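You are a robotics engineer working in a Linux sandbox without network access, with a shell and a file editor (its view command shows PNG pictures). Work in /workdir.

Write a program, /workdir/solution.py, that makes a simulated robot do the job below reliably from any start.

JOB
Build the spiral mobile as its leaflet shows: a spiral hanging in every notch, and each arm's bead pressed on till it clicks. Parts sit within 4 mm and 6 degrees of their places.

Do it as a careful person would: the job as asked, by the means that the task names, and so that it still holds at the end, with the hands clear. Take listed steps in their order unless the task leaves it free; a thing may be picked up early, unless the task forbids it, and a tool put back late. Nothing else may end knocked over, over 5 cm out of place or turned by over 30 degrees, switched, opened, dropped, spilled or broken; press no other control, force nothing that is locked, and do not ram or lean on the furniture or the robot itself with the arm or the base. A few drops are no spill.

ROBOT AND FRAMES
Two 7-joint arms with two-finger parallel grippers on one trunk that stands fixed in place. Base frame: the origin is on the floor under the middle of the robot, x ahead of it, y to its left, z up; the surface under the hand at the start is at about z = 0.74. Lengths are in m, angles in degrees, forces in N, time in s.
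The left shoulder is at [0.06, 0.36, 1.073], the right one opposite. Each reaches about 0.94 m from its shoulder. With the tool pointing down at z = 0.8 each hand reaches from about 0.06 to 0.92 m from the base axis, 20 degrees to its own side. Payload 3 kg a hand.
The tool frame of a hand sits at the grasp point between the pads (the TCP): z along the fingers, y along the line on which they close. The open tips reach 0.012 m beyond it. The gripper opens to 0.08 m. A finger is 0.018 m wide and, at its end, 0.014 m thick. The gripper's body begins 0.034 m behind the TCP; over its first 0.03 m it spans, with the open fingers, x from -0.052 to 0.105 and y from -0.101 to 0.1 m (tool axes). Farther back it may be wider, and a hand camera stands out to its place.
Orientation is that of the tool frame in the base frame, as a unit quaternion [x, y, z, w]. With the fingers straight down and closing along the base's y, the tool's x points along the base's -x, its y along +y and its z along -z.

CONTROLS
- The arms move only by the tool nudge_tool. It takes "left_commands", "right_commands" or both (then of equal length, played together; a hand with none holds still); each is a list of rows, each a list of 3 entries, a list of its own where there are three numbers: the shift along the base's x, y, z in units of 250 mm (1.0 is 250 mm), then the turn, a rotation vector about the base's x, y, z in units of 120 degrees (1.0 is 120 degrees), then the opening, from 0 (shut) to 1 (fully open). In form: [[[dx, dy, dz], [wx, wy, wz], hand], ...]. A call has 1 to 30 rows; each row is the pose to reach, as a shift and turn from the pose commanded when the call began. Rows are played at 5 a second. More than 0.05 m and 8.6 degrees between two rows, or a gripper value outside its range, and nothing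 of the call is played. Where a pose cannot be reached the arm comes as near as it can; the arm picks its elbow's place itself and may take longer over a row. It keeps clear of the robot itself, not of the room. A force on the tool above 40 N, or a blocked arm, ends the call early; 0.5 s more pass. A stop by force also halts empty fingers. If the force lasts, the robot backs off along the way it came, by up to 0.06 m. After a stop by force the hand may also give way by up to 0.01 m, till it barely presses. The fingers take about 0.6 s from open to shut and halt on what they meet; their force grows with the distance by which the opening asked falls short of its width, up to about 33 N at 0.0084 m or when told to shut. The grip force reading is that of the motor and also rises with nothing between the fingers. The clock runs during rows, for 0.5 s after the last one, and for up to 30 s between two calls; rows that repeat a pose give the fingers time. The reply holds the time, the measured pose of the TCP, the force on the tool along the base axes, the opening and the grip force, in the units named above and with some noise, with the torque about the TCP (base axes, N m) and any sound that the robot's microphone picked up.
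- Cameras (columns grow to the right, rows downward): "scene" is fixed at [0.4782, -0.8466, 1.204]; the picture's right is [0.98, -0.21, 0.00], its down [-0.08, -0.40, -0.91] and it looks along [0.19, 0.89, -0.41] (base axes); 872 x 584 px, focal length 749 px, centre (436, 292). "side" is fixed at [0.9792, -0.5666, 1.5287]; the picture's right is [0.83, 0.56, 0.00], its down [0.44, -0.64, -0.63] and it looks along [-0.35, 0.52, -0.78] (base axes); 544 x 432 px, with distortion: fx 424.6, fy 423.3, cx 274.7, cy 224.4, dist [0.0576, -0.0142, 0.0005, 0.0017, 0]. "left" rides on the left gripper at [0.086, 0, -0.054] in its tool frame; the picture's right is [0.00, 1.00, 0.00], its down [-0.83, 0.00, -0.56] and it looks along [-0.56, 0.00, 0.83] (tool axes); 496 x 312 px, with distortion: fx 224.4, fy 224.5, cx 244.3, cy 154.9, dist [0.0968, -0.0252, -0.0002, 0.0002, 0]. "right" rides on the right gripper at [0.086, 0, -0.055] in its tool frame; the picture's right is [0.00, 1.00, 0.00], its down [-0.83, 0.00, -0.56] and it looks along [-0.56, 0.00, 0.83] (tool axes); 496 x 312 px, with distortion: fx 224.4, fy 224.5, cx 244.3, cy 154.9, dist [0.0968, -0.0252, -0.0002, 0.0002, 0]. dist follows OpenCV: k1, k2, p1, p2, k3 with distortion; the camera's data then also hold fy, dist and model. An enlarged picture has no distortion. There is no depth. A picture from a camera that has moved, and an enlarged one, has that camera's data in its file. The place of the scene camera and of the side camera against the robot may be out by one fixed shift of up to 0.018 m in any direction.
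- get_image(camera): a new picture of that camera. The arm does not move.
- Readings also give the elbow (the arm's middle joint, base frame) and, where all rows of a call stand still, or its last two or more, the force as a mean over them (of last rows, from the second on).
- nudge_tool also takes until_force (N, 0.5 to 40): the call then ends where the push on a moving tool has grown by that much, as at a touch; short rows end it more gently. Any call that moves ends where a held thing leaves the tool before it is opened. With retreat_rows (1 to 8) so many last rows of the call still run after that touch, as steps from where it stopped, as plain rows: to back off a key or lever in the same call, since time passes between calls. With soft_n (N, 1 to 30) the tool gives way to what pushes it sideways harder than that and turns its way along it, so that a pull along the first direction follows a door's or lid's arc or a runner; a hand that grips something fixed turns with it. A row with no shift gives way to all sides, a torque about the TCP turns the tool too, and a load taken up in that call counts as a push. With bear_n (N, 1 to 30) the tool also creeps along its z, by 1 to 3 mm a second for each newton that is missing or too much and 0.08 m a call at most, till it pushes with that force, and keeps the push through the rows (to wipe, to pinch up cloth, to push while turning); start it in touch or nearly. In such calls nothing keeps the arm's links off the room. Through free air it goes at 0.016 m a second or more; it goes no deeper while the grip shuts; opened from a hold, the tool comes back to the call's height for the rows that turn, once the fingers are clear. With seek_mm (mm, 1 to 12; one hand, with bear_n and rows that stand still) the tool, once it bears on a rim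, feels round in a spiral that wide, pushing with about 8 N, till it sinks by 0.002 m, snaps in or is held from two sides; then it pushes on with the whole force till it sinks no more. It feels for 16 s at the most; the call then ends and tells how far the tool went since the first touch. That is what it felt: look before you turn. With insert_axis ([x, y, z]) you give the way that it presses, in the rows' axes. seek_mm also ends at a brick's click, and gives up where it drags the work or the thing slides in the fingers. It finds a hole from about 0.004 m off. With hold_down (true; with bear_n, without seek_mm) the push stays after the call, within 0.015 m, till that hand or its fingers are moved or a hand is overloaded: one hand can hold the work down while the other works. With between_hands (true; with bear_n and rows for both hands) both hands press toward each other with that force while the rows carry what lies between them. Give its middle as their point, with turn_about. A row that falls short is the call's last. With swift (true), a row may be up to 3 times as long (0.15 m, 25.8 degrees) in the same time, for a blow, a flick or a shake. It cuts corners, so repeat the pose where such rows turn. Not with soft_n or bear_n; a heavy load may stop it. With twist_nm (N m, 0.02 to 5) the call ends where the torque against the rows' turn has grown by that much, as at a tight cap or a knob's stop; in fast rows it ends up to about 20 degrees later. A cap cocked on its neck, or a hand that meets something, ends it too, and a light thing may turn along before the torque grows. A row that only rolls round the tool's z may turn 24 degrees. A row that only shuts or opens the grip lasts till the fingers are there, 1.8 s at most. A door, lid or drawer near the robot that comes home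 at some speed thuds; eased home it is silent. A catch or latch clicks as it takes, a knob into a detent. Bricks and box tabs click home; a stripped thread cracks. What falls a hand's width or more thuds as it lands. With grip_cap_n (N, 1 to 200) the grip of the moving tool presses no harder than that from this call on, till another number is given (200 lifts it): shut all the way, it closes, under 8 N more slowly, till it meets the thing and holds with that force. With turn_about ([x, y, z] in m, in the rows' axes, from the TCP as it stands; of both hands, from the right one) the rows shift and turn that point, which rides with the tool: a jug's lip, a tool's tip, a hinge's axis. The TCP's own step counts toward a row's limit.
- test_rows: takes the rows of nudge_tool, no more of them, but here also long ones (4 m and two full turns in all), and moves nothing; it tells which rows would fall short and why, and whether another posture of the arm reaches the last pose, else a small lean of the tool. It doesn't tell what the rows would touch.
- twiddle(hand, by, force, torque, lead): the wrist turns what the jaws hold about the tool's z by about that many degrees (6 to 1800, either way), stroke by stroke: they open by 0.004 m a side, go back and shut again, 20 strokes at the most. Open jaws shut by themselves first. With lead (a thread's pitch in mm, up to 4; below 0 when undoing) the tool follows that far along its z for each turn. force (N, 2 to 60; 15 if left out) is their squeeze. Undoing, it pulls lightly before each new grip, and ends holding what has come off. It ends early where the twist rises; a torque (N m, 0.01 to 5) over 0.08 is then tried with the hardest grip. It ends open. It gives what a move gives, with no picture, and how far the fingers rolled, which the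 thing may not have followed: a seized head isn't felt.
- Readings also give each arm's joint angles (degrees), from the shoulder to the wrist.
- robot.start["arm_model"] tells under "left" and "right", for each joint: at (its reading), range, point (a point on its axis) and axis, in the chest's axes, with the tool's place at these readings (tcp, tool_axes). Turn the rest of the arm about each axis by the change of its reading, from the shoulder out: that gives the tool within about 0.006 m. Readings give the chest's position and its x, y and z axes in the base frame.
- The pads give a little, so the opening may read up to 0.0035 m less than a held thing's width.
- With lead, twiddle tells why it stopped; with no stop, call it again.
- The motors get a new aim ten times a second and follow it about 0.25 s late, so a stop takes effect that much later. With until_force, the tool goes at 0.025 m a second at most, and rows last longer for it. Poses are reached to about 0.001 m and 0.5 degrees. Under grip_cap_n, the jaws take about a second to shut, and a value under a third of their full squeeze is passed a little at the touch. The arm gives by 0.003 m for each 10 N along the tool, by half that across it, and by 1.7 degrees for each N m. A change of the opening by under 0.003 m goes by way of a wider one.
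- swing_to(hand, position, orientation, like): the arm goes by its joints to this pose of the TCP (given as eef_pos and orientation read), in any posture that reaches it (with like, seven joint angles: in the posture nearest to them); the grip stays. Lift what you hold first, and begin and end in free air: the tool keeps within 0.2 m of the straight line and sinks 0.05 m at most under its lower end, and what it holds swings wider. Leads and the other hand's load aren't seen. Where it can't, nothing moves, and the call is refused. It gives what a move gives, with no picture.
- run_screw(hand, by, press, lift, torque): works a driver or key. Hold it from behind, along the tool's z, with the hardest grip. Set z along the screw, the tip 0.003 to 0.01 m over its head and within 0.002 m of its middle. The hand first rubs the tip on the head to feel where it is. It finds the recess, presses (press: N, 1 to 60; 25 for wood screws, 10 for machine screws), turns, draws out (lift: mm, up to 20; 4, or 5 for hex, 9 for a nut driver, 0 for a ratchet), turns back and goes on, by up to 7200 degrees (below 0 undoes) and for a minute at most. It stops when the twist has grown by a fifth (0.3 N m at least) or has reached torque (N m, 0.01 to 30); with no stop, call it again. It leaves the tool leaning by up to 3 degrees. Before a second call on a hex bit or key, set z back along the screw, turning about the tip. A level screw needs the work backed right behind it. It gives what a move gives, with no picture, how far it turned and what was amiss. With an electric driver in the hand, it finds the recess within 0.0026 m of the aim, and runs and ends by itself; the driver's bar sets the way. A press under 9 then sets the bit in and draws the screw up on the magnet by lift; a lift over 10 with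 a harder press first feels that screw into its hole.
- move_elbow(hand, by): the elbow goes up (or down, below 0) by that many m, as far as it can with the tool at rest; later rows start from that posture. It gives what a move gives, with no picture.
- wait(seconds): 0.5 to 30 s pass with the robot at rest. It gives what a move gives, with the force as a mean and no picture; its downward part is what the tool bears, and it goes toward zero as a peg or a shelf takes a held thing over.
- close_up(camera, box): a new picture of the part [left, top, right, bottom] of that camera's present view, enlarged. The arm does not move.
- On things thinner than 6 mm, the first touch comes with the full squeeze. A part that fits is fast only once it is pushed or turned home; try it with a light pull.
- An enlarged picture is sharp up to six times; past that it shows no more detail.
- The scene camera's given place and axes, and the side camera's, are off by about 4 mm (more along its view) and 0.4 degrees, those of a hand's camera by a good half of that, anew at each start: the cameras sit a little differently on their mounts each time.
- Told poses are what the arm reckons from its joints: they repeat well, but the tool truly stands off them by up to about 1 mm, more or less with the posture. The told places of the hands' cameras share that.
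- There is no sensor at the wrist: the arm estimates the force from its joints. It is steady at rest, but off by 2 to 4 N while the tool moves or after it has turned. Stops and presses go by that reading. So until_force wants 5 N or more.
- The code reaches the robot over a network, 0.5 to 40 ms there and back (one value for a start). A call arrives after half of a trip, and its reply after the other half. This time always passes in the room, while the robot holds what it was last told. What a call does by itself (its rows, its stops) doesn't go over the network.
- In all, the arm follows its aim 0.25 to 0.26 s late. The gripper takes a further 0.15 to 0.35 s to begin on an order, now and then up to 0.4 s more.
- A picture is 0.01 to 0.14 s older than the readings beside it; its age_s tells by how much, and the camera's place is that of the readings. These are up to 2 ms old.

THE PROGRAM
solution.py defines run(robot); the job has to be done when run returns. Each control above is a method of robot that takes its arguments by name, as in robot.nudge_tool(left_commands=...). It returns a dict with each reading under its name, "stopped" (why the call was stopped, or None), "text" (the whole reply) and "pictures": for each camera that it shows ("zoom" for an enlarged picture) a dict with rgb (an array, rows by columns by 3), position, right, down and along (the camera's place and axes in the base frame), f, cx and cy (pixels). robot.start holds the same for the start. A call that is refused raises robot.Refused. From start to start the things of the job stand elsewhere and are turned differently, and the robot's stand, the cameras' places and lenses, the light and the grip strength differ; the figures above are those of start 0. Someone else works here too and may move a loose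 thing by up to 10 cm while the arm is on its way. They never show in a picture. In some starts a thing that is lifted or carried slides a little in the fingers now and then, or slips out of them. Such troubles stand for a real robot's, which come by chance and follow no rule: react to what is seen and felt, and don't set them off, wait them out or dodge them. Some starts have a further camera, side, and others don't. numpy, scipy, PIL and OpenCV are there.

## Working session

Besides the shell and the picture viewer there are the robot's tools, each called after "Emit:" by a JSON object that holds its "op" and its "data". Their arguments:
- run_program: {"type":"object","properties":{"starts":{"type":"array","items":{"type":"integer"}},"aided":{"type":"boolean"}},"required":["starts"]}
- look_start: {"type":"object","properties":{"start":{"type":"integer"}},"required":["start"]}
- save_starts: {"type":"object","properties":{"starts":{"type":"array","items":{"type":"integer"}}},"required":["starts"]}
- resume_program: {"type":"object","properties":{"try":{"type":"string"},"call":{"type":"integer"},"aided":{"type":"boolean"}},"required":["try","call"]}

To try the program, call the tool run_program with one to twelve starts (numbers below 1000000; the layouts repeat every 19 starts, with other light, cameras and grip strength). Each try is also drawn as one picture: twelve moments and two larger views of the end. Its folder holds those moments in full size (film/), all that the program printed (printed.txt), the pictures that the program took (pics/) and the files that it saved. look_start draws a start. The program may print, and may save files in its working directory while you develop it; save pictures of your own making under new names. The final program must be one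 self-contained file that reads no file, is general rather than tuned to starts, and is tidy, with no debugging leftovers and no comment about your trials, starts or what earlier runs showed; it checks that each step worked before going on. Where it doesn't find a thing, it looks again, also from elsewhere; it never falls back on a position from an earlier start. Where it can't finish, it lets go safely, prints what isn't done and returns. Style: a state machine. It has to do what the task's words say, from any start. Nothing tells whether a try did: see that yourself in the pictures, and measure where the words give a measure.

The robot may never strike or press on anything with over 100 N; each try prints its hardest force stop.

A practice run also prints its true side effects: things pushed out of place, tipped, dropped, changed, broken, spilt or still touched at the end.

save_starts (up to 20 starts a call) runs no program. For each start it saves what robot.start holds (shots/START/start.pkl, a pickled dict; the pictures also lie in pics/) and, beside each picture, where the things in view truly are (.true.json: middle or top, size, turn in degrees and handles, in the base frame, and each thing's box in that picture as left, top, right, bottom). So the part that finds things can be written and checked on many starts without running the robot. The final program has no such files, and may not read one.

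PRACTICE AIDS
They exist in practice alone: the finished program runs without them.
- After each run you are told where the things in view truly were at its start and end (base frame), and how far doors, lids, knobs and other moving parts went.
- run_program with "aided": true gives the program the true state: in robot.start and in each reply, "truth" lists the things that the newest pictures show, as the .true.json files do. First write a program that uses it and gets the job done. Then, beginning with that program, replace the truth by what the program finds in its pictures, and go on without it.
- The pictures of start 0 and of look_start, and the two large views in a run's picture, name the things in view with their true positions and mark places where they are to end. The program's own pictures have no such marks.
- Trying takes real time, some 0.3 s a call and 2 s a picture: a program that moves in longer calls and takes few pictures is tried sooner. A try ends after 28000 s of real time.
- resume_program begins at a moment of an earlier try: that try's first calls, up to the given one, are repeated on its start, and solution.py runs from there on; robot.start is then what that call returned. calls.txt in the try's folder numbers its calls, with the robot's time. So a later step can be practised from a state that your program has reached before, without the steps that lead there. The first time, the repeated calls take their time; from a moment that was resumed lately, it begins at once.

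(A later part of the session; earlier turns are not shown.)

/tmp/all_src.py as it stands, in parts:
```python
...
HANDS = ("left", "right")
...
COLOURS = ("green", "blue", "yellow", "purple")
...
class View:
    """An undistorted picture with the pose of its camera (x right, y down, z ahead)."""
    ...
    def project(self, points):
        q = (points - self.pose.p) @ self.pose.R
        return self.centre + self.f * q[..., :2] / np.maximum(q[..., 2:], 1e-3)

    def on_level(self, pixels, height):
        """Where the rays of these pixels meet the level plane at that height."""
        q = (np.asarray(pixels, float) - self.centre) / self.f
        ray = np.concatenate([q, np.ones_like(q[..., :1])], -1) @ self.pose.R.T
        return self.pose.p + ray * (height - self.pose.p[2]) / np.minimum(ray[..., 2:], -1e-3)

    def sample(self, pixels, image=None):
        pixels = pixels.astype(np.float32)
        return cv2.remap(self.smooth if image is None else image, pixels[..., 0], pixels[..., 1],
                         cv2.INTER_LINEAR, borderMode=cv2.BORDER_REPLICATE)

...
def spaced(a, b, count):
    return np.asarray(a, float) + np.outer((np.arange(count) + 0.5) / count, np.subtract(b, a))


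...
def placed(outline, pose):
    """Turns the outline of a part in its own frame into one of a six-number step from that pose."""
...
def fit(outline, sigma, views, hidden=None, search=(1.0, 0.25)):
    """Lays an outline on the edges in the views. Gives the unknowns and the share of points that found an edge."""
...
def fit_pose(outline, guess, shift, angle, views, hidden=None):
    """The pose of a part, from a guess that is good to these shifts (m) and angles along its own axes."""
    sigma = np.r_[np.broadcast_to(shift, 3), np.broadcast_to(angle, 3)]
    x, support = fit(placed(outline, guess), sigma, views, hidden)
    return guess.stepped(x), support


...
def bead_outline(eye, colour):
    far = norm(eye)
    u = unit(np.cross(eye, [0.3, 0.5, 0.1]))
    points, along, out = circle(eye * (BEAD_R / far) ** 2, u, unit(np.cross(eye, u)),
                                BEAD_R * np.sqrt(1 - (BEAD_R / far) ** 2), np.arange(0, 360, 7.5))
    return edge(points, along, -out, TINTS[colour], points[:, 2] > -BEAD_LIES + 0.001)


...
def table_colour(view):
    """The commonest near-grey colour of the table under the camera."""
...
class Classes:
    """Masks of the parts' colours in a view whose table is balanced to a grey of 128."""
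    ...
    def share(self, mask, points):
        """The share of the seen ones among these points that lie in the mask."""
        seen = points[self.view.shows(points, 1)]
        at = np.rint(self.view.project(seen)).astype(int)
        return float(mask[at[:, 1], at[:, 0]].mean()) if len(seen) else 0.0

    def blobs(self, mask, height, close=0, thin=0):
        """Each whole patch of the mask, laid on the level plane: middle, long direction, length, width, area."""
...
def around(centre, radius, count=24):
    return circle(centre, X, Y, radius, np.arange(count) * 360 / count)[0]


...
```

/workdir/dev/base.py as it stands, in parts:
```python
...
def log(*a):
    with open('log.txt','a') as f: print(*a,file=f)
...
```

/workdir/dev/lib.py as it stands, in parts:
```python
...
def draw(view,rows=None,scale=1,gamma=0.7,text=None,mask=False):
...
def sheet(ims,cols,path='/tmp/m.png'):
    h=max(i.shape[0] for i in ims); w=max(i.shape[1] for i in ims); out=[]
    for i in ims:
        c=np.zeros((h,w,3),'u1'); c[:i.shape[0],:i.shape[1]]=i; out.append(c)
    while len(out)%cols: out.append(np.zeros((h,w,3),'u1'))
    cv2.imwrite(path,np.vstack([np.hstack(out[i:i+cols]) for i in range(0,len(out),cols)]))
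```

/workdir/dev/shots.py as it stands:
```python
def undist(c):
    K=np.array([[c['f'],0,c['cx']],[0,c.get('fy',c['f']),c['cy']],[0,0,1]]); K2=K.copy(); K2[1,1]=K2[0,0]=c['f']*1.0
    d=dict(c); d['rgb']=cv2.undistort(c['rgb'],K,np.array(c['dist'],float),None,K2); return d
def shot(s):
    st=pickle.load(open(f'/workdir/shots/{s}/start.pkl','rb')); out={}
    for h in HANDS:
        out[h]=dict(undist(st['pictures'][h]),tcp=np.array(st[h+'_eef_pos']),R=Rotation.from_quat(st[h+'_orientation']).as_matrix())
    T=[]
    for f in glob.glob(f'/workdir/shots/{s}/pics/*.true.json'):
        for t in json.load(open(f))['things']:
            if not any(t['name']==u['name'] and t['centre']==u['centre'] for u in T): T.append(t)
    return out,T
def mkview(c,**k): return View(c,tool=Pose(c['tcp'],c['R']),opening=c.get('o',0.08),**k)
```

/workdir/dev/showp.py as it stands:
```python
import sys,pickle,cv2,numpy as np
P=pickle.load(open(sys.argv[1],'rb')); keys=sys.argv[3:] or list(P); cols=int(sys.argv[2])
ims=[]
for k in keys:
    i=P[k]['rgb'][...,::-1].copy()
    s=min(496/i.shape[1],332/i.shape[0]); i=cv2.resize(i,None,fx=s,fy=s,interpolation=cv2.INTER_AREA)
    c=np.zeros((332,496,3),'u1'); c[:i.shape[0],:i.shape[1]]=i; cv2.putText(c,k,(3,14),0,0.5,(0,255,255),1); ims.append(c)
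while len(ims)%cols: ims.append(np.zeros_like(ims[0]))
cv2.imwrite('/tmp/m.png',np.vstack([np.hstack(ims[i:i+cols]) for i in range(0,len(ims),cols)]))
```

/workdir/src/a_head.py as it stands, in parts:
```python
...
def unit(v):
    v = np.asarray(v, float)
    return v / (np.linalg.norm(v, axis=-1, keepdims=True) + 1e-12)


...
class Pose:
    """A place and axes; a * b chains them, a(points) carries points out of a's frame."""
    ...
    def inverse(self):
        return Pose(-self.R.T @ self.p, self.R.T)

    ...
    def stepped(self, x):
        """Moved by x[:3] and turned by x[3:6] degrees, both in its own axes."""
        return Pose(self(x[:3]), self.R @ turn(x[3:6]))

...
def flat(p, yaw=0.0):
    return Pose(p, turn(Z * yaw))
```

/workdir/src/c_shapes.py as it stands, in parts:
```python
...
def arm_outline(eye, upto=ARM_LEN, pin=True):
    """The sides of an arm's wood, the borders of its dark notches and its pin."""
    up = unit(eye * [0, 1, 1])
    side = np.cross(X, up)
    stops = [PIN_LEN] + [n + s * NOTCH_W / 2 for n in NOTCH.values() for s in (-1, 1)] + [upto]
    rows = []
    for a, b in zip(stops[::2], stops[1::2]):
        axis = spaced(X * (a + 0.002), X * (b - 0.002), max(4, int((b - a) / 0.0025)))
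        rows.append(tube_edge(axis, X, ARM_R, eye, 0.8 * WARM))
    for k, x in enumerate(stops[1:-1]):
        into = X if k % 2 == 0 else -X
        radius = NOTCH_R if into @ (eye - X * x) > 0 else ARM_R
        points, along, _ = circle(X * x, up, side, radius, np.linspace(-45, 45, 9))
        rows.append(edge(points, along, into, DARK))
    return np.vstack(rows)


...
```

View /tmp/m.png

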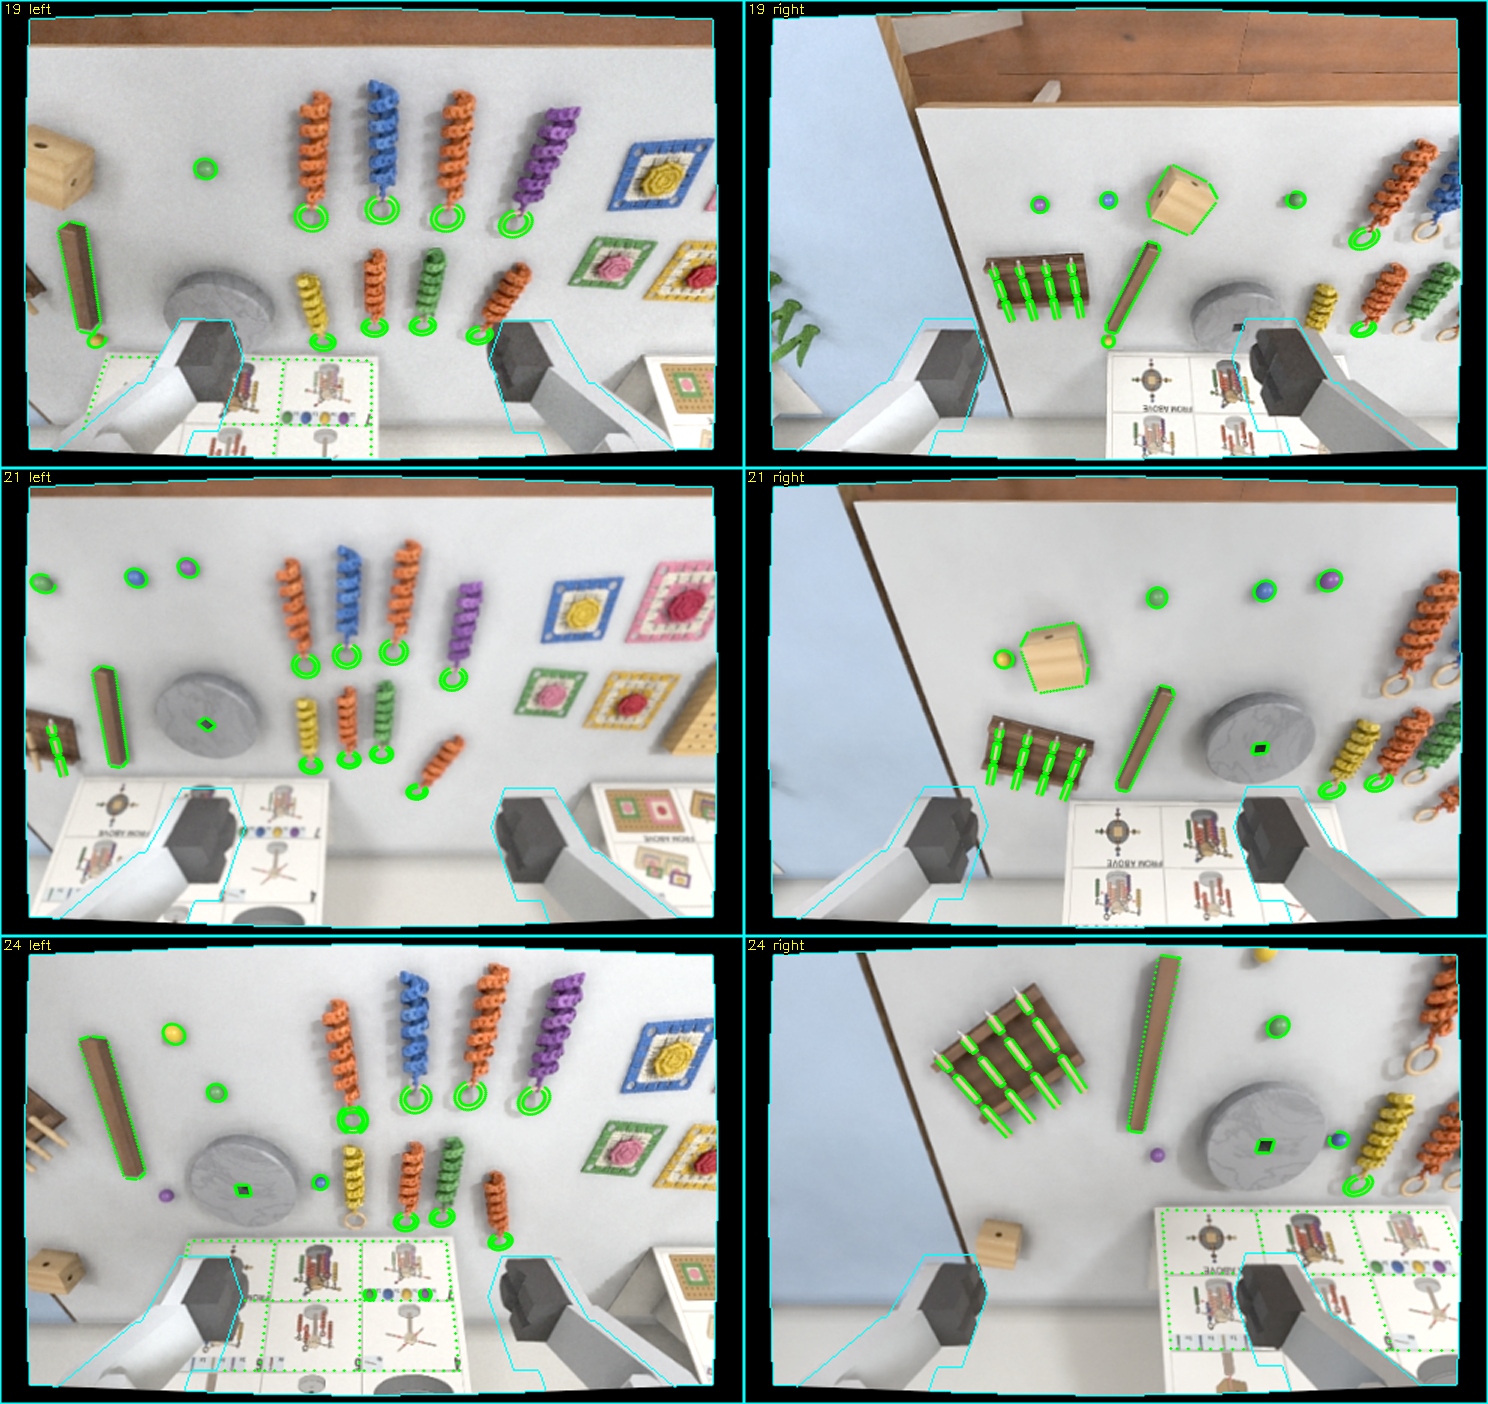

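```bash
cd /workdir; (python3 dev/tdet.py $(seq 0 19) > /tmp/o1 &  python3 dev/tdet.py $(seq 20 38) > /tmp/o2; wait); cat /tmp/o1 /tmp/o2
cat > /tmp/a.py <<'E'
exec(open('/workdir/dev/lib.py').read()); exec(open('/workdir/dev/shots.py').read())
import collections
S=collections.defaultdict(list)
for s in range(39):
    o,T=shot(s)
    for h in HANDS:
        c=o[h]; w=table_colour(mkview(c)); v=mkview(c,white=w/128); cl=Classes(v)
        for col in COLOURS:
            for m,_,l,wd,a in cl.blobs(cl.colour[col],.747,3):
                if l<.036 and wd>.008 and m[0]<.8 and m[1]<.3 and cl.share(cl.grey,around(m,.022))>.6:
                    p,q=fit_pose(lambda e:bead_outline(e,col),Pose(m),(.002,.002,0),0,[v]); rgb=v.sample(v.project(around(m,.004))[None])[0].mean(0)
                    r,g,b=np.log(rgb+2); a,c_=r-(g+b)/2,.866*(g-b)
                    S[col].append([l*1000,wd*1000,q,np.degrees(np.arctan2(c_,a)),np.hypot(a,c_),*rgb])
for k,r in S.items(): print(k,len(r)); print(np.percentile(r,[0,10,50,100],axis=0).round(2))
E
python3 /tmp/a.py
```

```text
2 left ['miss arm [ 0.83  -0.209] d=0.74']
4 left ['false green bead [1.0496 0.211 ] 1.00']
9 left ['false green bead [0.9707 0.051 ] 1.00']
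10 right ['miss spiral [0.799 0.186] d=0.71']
12 right ['miss bead [0.518 0.083] d=0.45']
15 right ['miss arm [ 0.732 -0.177] d=0.46']
16 left ['miss arm [ 0.87  -0.222] d=0.61']
16 right ['miss arm [ 0.87  -0.222] d=0.49', 'miss arm [ 0.86  -0.256] d=0.48']
18 right ['miss bead [ 0.662 -0.029] d=0.39']
{'foot': 29, 'spiral': 143, 'leaf': 12, 'post': 28, 'arm': 80, 'bead': 26, 'hub': 12, 'miss arm': 5, 'miss spiral': 1, 'miss bead': 2} {'foot': 2.7, 'post': 2.1, 'hub': 3.8, 'arm': 8.4, 'spiral': 11.5, 'bead': 2.6, 'leaflet': 0.9}
foot 29 mean [-1.31 -0.52 -0.23  0.97] sd [2.46 3.02 6.39 0.03] max [ 6.   6.2 16.5] 0.9
spiral 152 mean [-0.68 -1.01 -0.2   0.84] sd [3.2  2.69 0.61 0.13] max [9.4 8.2 2.7] 0.54
post 30 mean [-0.11 -0.62 -0.14  0.95] sd [2.43 3.46 0.35 0.06] max [ 4.7 10.4  0.9] 0.82
hub 16 mean [-0.23 -0.6  -0.2   0.89] sd [2.16 2.08 1.8  0.09] max [3.5 4.9 4. ] 0.71
arm 78 mean [-1.24 -0.26  0.04  0.85] sd [2.8  2.22 0.53 0.07] max [7.1 5.3 1.3] 0.62
bead 26 mean [-0.31 -0.72  0.    0.77] sd [2.25 3.1  0.   0.11] max [5.1 9.1 0. ] 0.6
20 right ['miss spiral [0.833 0.197] d=0.75', 'false arm [ 0.4467 -0.4075] 0.39', 'false arm [ 0.4462 -0.3616] 0.43']
24 left ['miss spiral [0.699 0.22 ] d=0.47', 'false yellow spiral [0.6468 0.2225] 0.76']
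30 left ['miss spiral [0.673 0.213] d=0.44', 'false yellow spiral [0.6246 0.2143] 0.82']
32 left ['miss bead [ 0.568 -0.048] d=0.43', 'false arm [0.9951 0.0682] 0.42']
35 left ['miss arm [ 0.86  -0.256] d=0.73']
36 left ['miss post [ 0.653 -0.166] d=0.58']
{'foot': 29, 'spiral': 137, 'leaf': 11, 'post': 24, 'hub': 9, 'arm': 76, 'miss spiral': 3, 'bead': 24, 'miss bead': 1, 'miss arm': 1, 'miss post': 1} {'foot': 2.8, 'post': 1.9, 'hub': 2.5, 'arm': 8.5, 'spiral': 10.1, 'bead': 2.3, 'leaflet': 0.7}
foot 33 mean [-1.01 -0.4   2.33  0.98] sd [2.39 3.02 8.97 0.02] max [ 5.2  7.7 26.9] 0.92
spiral 142 mean [-1.17 -0.3  -0.14  0.84] sd [3.2  2.94 0.55 0.13] max [13.  12.7  2. ] 0.57
post 26 mean [-0.43 -0.38 -0.12  0.94] sd [2.22 2.85 0.29 0.05] max [4.6 6.4 0.6] 0.83
hub 12 mean [-1.04 -0.66  0.04  0.88] sd [1.88 1.65 2.36 0.09] max [5.1 3.1 4.8] 0.67
arm 79 mean [-1.65 -0.82  0.05  0.86] sd [2.2  2.07 0.54 0.08] max [6.4 4.8 2.2] 0.56
bead 24 mean [-0.67 -0.39  0.    0.8 ] sd [2.58 3.05 0.   0.1 ] max [6.6 6.5 0. ] 0.6
green 58
[[ 15.79  13.78   0.32 109.02   0.49  38.28  61.85  33.86]
 [ 16.82  14.3    0.59 113.55   0.53  46.01  76.81  42.78]
 [ 18.94  15.11   0.75 115.05   0.55  54.03  91.65  51.07]
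 [ 26.06  17.01   0.95 116.73   0.58  64.48 109.19  61.28]]
blue 53
[[  13.89    9.2     0.09 -148.23    0.7    23.69   39.57   71.28]
 [  15.63   13.24    0.52 -144.64    0.77   38.87   57.04  100.44]
 [  17.23   14.23    0.67 -143.93    0.81   45.77   67.61  118.31]
 [  33.53   22.2     0.94 -141.9     0.91   51.44   77.15  137.66]]
purple 48
[[ 15.     8.67   0.03 -79.65   0.49  37.9   24.15  46.14]
 [ 15.53  12.92   0.58 -78.99   0.53  63.15  40.55  77.37]
 [ 17.18  14.45   0.73 -78.12   0.56  77.22  49.33  94.38]
 [ 23.16  15.6    0.94 -76.34   0.6   92.93  59.43 114.95]]
yellow 42
[[ 14.78  10.79   0.32  50.84   1.1  109.55  88.53  27.44]
 [ 15.52  13.6    0.63  51.19   1.18 124.15  99.76  32.16]
 [ 16.88  14.75   0.76  51.74   1.24 146.88 119.52  37.37]
 [ 22.69  15.84   0.96  52.27   1.36 168.95 138.49  44.39]]
```

```bash
cd /workdir; cat > /tmp/a.py <<'E'
exec(open('/workdir/dev/lib.py').read()); exec(open('/workdir/dev/shots.py').read())
ims=[]
for r in ('010','011','012','013','014','015','016'):
    f=f'runs/{r}_start3/P.pkl'
    if not os.path.exists(f): continue
    P=pickle.load(open(f,'rb'))
    for k,c in (P.items() if isinstance(P,dict) else enumerate(P)):
        if c['rgb'].shape[1]==496 and 'dist' not in c:
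            i=cv2.resize(c['rgb'][...,::-1],None,fx=.5,fy=.5,interpolation=cv2.INTER_AREA); cv2.putText(i,f"{r} {k} f{c['f']:.0f}",(3,13),0,.45,(0,255,255),1); ims.append(i)
    print(r,list(c))
print(len(ims)); sheet(ims,6)
E
python3 /tmp/a.py
```

```text
011 ['position', 'right', 'down', 'along', 'f', 'cx', 'cy', 'age_s', 'rgb']
012 ['position', 'right', 'down', 'along', 'f', 'cx', 'cy', 'age_s', 'rgb']
013 ['position', 'right', 'down', 'along', 'f', 'cx', 'cy', 'age_s', 'rgb']
014 ['position', 'right', 'down', 'along', 'f', 'cx', 'cy', 'age_s', 'rgb']
015 ['position', 'right', 'down', 'along', 'f', 'cx', 'cy', 'age_s', 'rgb']
016 ['position', 'right', 'down', 'along', 'f', 'cx', 'cy', 'age_s', 'rgb']
23
```

View /tmp/m.png

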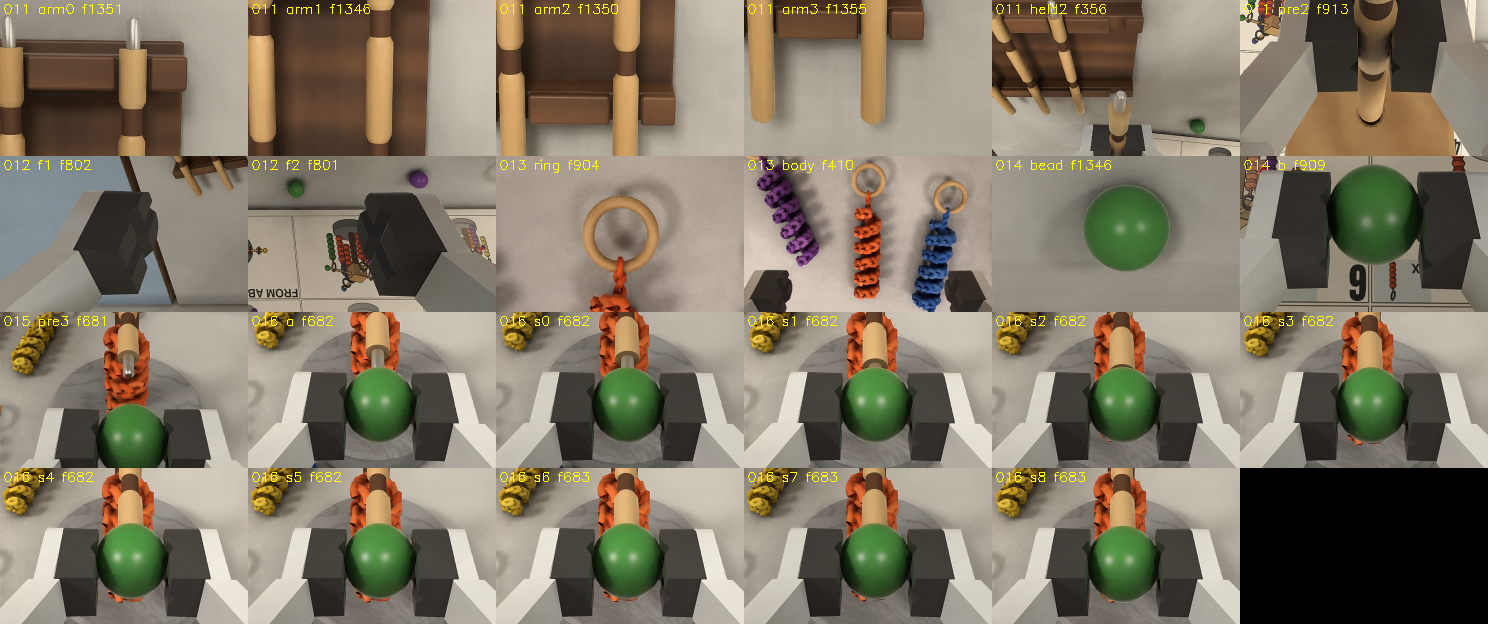

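```bash
cd /workdir; cat > /tmp/a.py <<'E'
exec(open('/workdir/dev/lib.py').read()); exec(open('/workdir/dev/shots.py').read())
he=pickle.load(open('/tmp/he.pkl','rb')); ML,MR=Pose().stepped([.001,-.001,-.0014,-.1,0,-.1]),Pose().stepped([-.002,.0003,.0018,0,0,-.2])
L=lambda r:pickle.load(open(f'runs/{r}_start3/P.pkl','rb'))
ims=[]
def withg(name_vals,f):
    g=globals(); old={k:g[k] for k in name_vals}; g.update(name_vals); r=f(); g.update(old); return r
W=np.array([1.08,1,.93])*1.2
v=View(L('014')['bead'],MR,W); g=Pose(v.on_level([250,144],.747))
o=lambda x,vw:withg({'BEAD_R':.01+x[6]},lambda:placed(lambda e:bead_outline(e,'green'),g)(x,vw))
x,q=fit(o,[.002,.002,0,0,0,0,.001],[v]); print('bead',x*1000,q); ims.append(draw(v,o(x,v)))
v=View(L('013')['ring'],ML,W); g=flat(v.on_level([250,155],.754),0)
o=lambda x,vw:withg({'RING_R':.015+x[6],'RING_TUBE':.0025+x[7]},lambda:placed(ring_outline,g)(x,vw))
x,q=fit(o,[.002,.002,0,0,0,0,.0005,.0003],[v]); print('ring',x*1000,q); ims.append(draw(v,o(x,v)))
vs=[View(L('011')[f'arm{i}'],MR,W) for i in range(4)]; g=flat(vs[0].on_level([268,38],.76),14)
o=lambda x,vw:withg({'ARM_R':.004+x[6],'NOTCH':{'o':.030+x[7],'i':.0715+x[8]},'NOTCH_W':.008+x[9]},lambda:placed(arm_outline,g)(x,vw))
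x,q=fit(o,[.002,.002,0,0,0,1,.0003,0,.001,.001],vs); print('arm',x*1000,q); ims+=[draw(v,o(x,v)) for v in vs]
sheet(ims,3)
E
python3 /tmp/a.py
```

```text
bead [-0.0373  2.1194  0.      0.      0.      0.     -0.1918] 0.9791666666666666
ring [-0.5515  0.2045  0.      0.      0.      0.     -0.2715  0.1893] 1.0Traceback (most recent call last):
  File "/tmp/a.py", line 16, in <module>
    x,q=fit(o,[.002,.002,0,0,0,1,.0003,0,.001,.001],vs); print('arm',x*1000,q); ims+=[draw(v,o(x,v)) for v in vs]
        ~~~^^^^^^^^^^^^^^^^^^^^^^^^^^^^^^^^^^^^^^^^^^^^
  File "/tmp/all_src.py", line 273, in fit
    probes = [(v, probe(outline, z * sigma, sigma, v, hidden)) for v in views]
                  ~~~~~^^^^^^^^^^^^^^^^^^^^^^^^^^^^^^^^^^^^^^
  File "/tmp/all_src.py", line 234, in probe
    nudged = view.project(outline(x + np.eye(len(x))[k] * sigma[k] * 0.01, view)[keep, :3])
                          ~~~~~~~~~~~~~~~~~~~~~~~~~~~~~~~~~~~~~~~~~~~~~~~~~~~~~~^^^^^^^^^^
IndexError: boolean index did not match indexed array along axis 0; size of axis is 110 but size of corresponding boolean axis is 108
```

View /tmp/m.png

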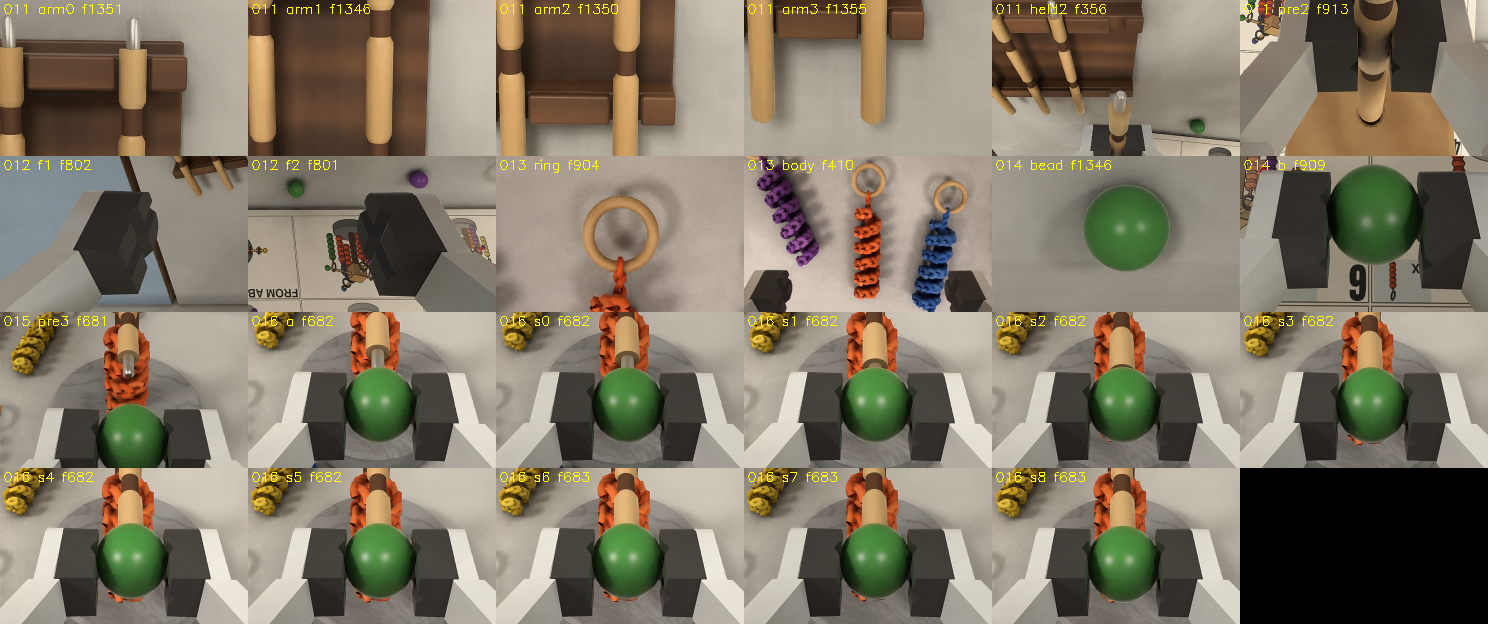

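```bash
cd /workdir; python3 - <<'E'
import re
s=open('src/c_shapes.py').read()
s=s.replace("""    for a, b in zip(stops[::2], stops[1::2]):
        axis = spaced(X * (a + 0.002), X * (b - 0.002), max(4, int((b - a) / 0.0025)))
""","""    for a, b, count in zip(stops[::2], stops[1::2], (8, 12, 12)):
        axis = spaced(X * (a + 0.002), X * (b - 0.002), count)
""")
open('src/c_shapes.py','w').write(s)
E
sed -i 's/^RING_R, RING_TUBE = .*/RING_R, RING_TUBE = 0.01475, 0.00272/' src/a_head.py; python3 /tmp/a.py
```

```text
bead [-0.0373  2.1194  0.      0.      0.      0.     -0.1918] 0.9791666666666666
ring [-0.5515  0.2045  0.      0.      0.      0.     -0.2715  0.1893] 1.0
arm [  -0.7922   -0.0924    0.        0.        0.     -474.9197   -0.0724    0.       -0.886     0.1753] 0.8758169934640523
```

View /tmp/m.png

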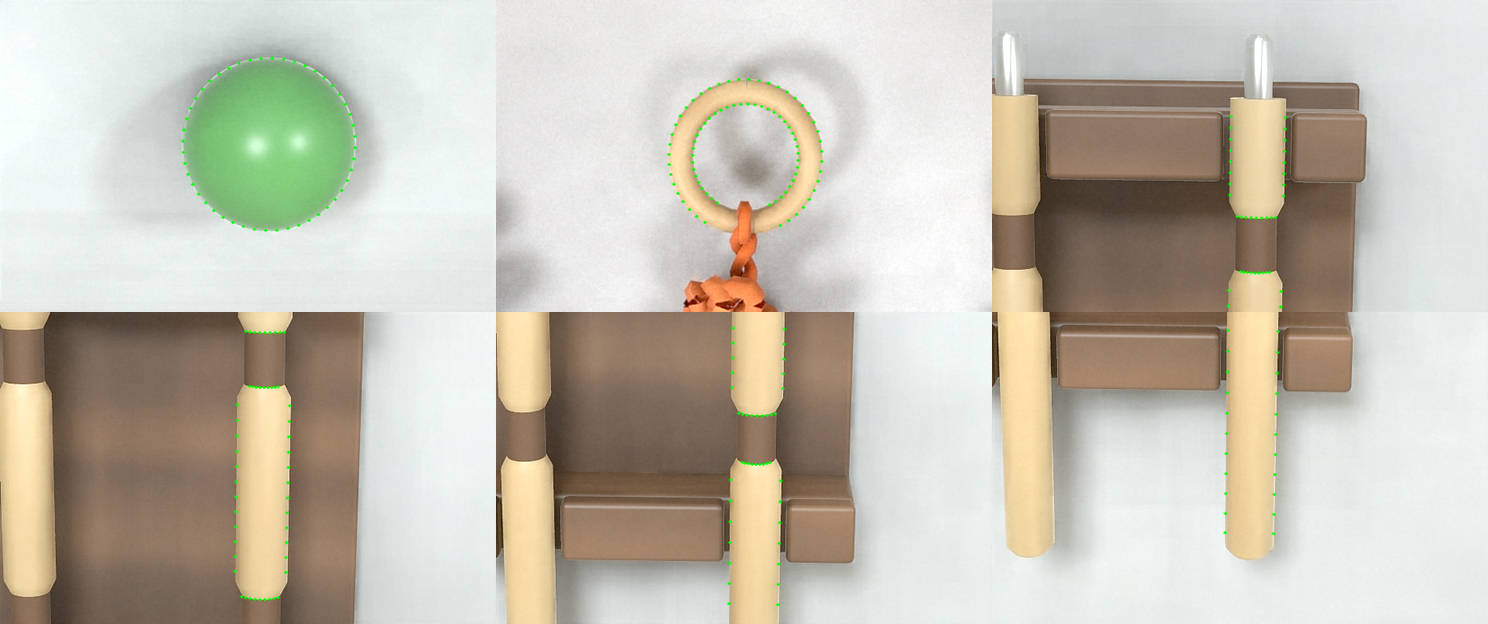

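```bash
cd /workdir; cat >> /tmp/a.py <<'E'
at=g.stepped(x); inv=at.inverse()
for i,u,dz in((0,(267,34),0.0005),(0,(265,98),.004),(0,(264,217),.003),(0,(264,272),.003),(1,(265,20),.003),(1,(264,75),.003),(1,(261,287),.003),(2,(261,103),.003),(2,(261,151),.003),(3,(258,247),.003)):
    print(i,u,(inv(vs[i].on_level(u,.76+dz))*1000).round(2), unit(inv(vs[i].pose.p)-inv(vs[i].on_level(u,.76))).round(2))
import glob
for r in ('007','008','009','010','011','012','013'): print(r,len(glob.glob(f'runs/{r}_start3/pics/*.png')))
P=L('011'); print([(k,round(c['f'])) for k,c in P.items()]); P=L('012'); print([(k,round(c['f'])) for k,c in P.items()]); P=L('013'); print([(k,round(c['f'])) for k,c in P.items()])
E
python3 /tmp/a.py; python3 dev/showp.py runs/011_start3/P.pkl 3
```

```text
bead [-0.0373  2.1194  0.      0.      0.      0.     -0.1918] 0.9791666666666666
ring [-0.5515  0.2045  0.      0.      0.      0.     -0.2715  0.1893] 1.0
arm [  -0.7922   -0.0924    0.        0.        0.     -474.9197   -0.0724    0.       -0.886     0.1753] 0.8758169934640523
0 (267, 34) [ 0.24 -0.06  0.5 ] [ 0.01 -0.01  1.  ]
0 (265, 98) [ 9.03 -0.2   4.  ] [-0.04 -0.01  1.  ]
0 (264, 217) [25.96 -0.    3.  ] [-0.12 -0.01  0.99]
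0 (264, 272) [34.02  0.15  3.  ] [-0.16 -0.01  0.99]
1 (265, 20) [25.99  0.05  3.  ] [-0.12 -0.01  0.99]
1 (264, 75) [34.08  0.06  3.  ] [-0.16 -0.01  0.99]
1 (261, 287) [66.84  0.23  3.  ] [-0.32 -0.01  0.95]
2 (261, 103) [66.77  0.04  3.  ] [-0.32 -0.01  0.95]
2 (261, 151) [74.52  0.19  3.  ] [-0.35 -0.01  0.94]
3 (258, 247) [120.18   0.25   3.  ] [-0.52 -0.01  0.86]
007 12
008 3
009 0
010 11
011 15
012 13
013 11
[('arm0', 1351), ('arm1', 1346), ('arm2', 1350), ('arm3', 1355), ('rack', 224), ('rack2', 224), ('held', 224), ('held2', 356), ('pre', 224), ('pre2', 913), ('pre3', 4707)]
[('s0', 3922), ('s1', 3922), ('s2', 3922), ('s3', 3922), ('s4', 3922), ('s5', 3922), ('s6', 3922), ('s7', 3922), ('rel', 3922), ('f1', 802), ('f2', 801)]
[('v', 224), ('ring', 904), ('body', 410), ('g', 224), ('l', 224), ('pre', 224), ('pre2', 1961)]
```

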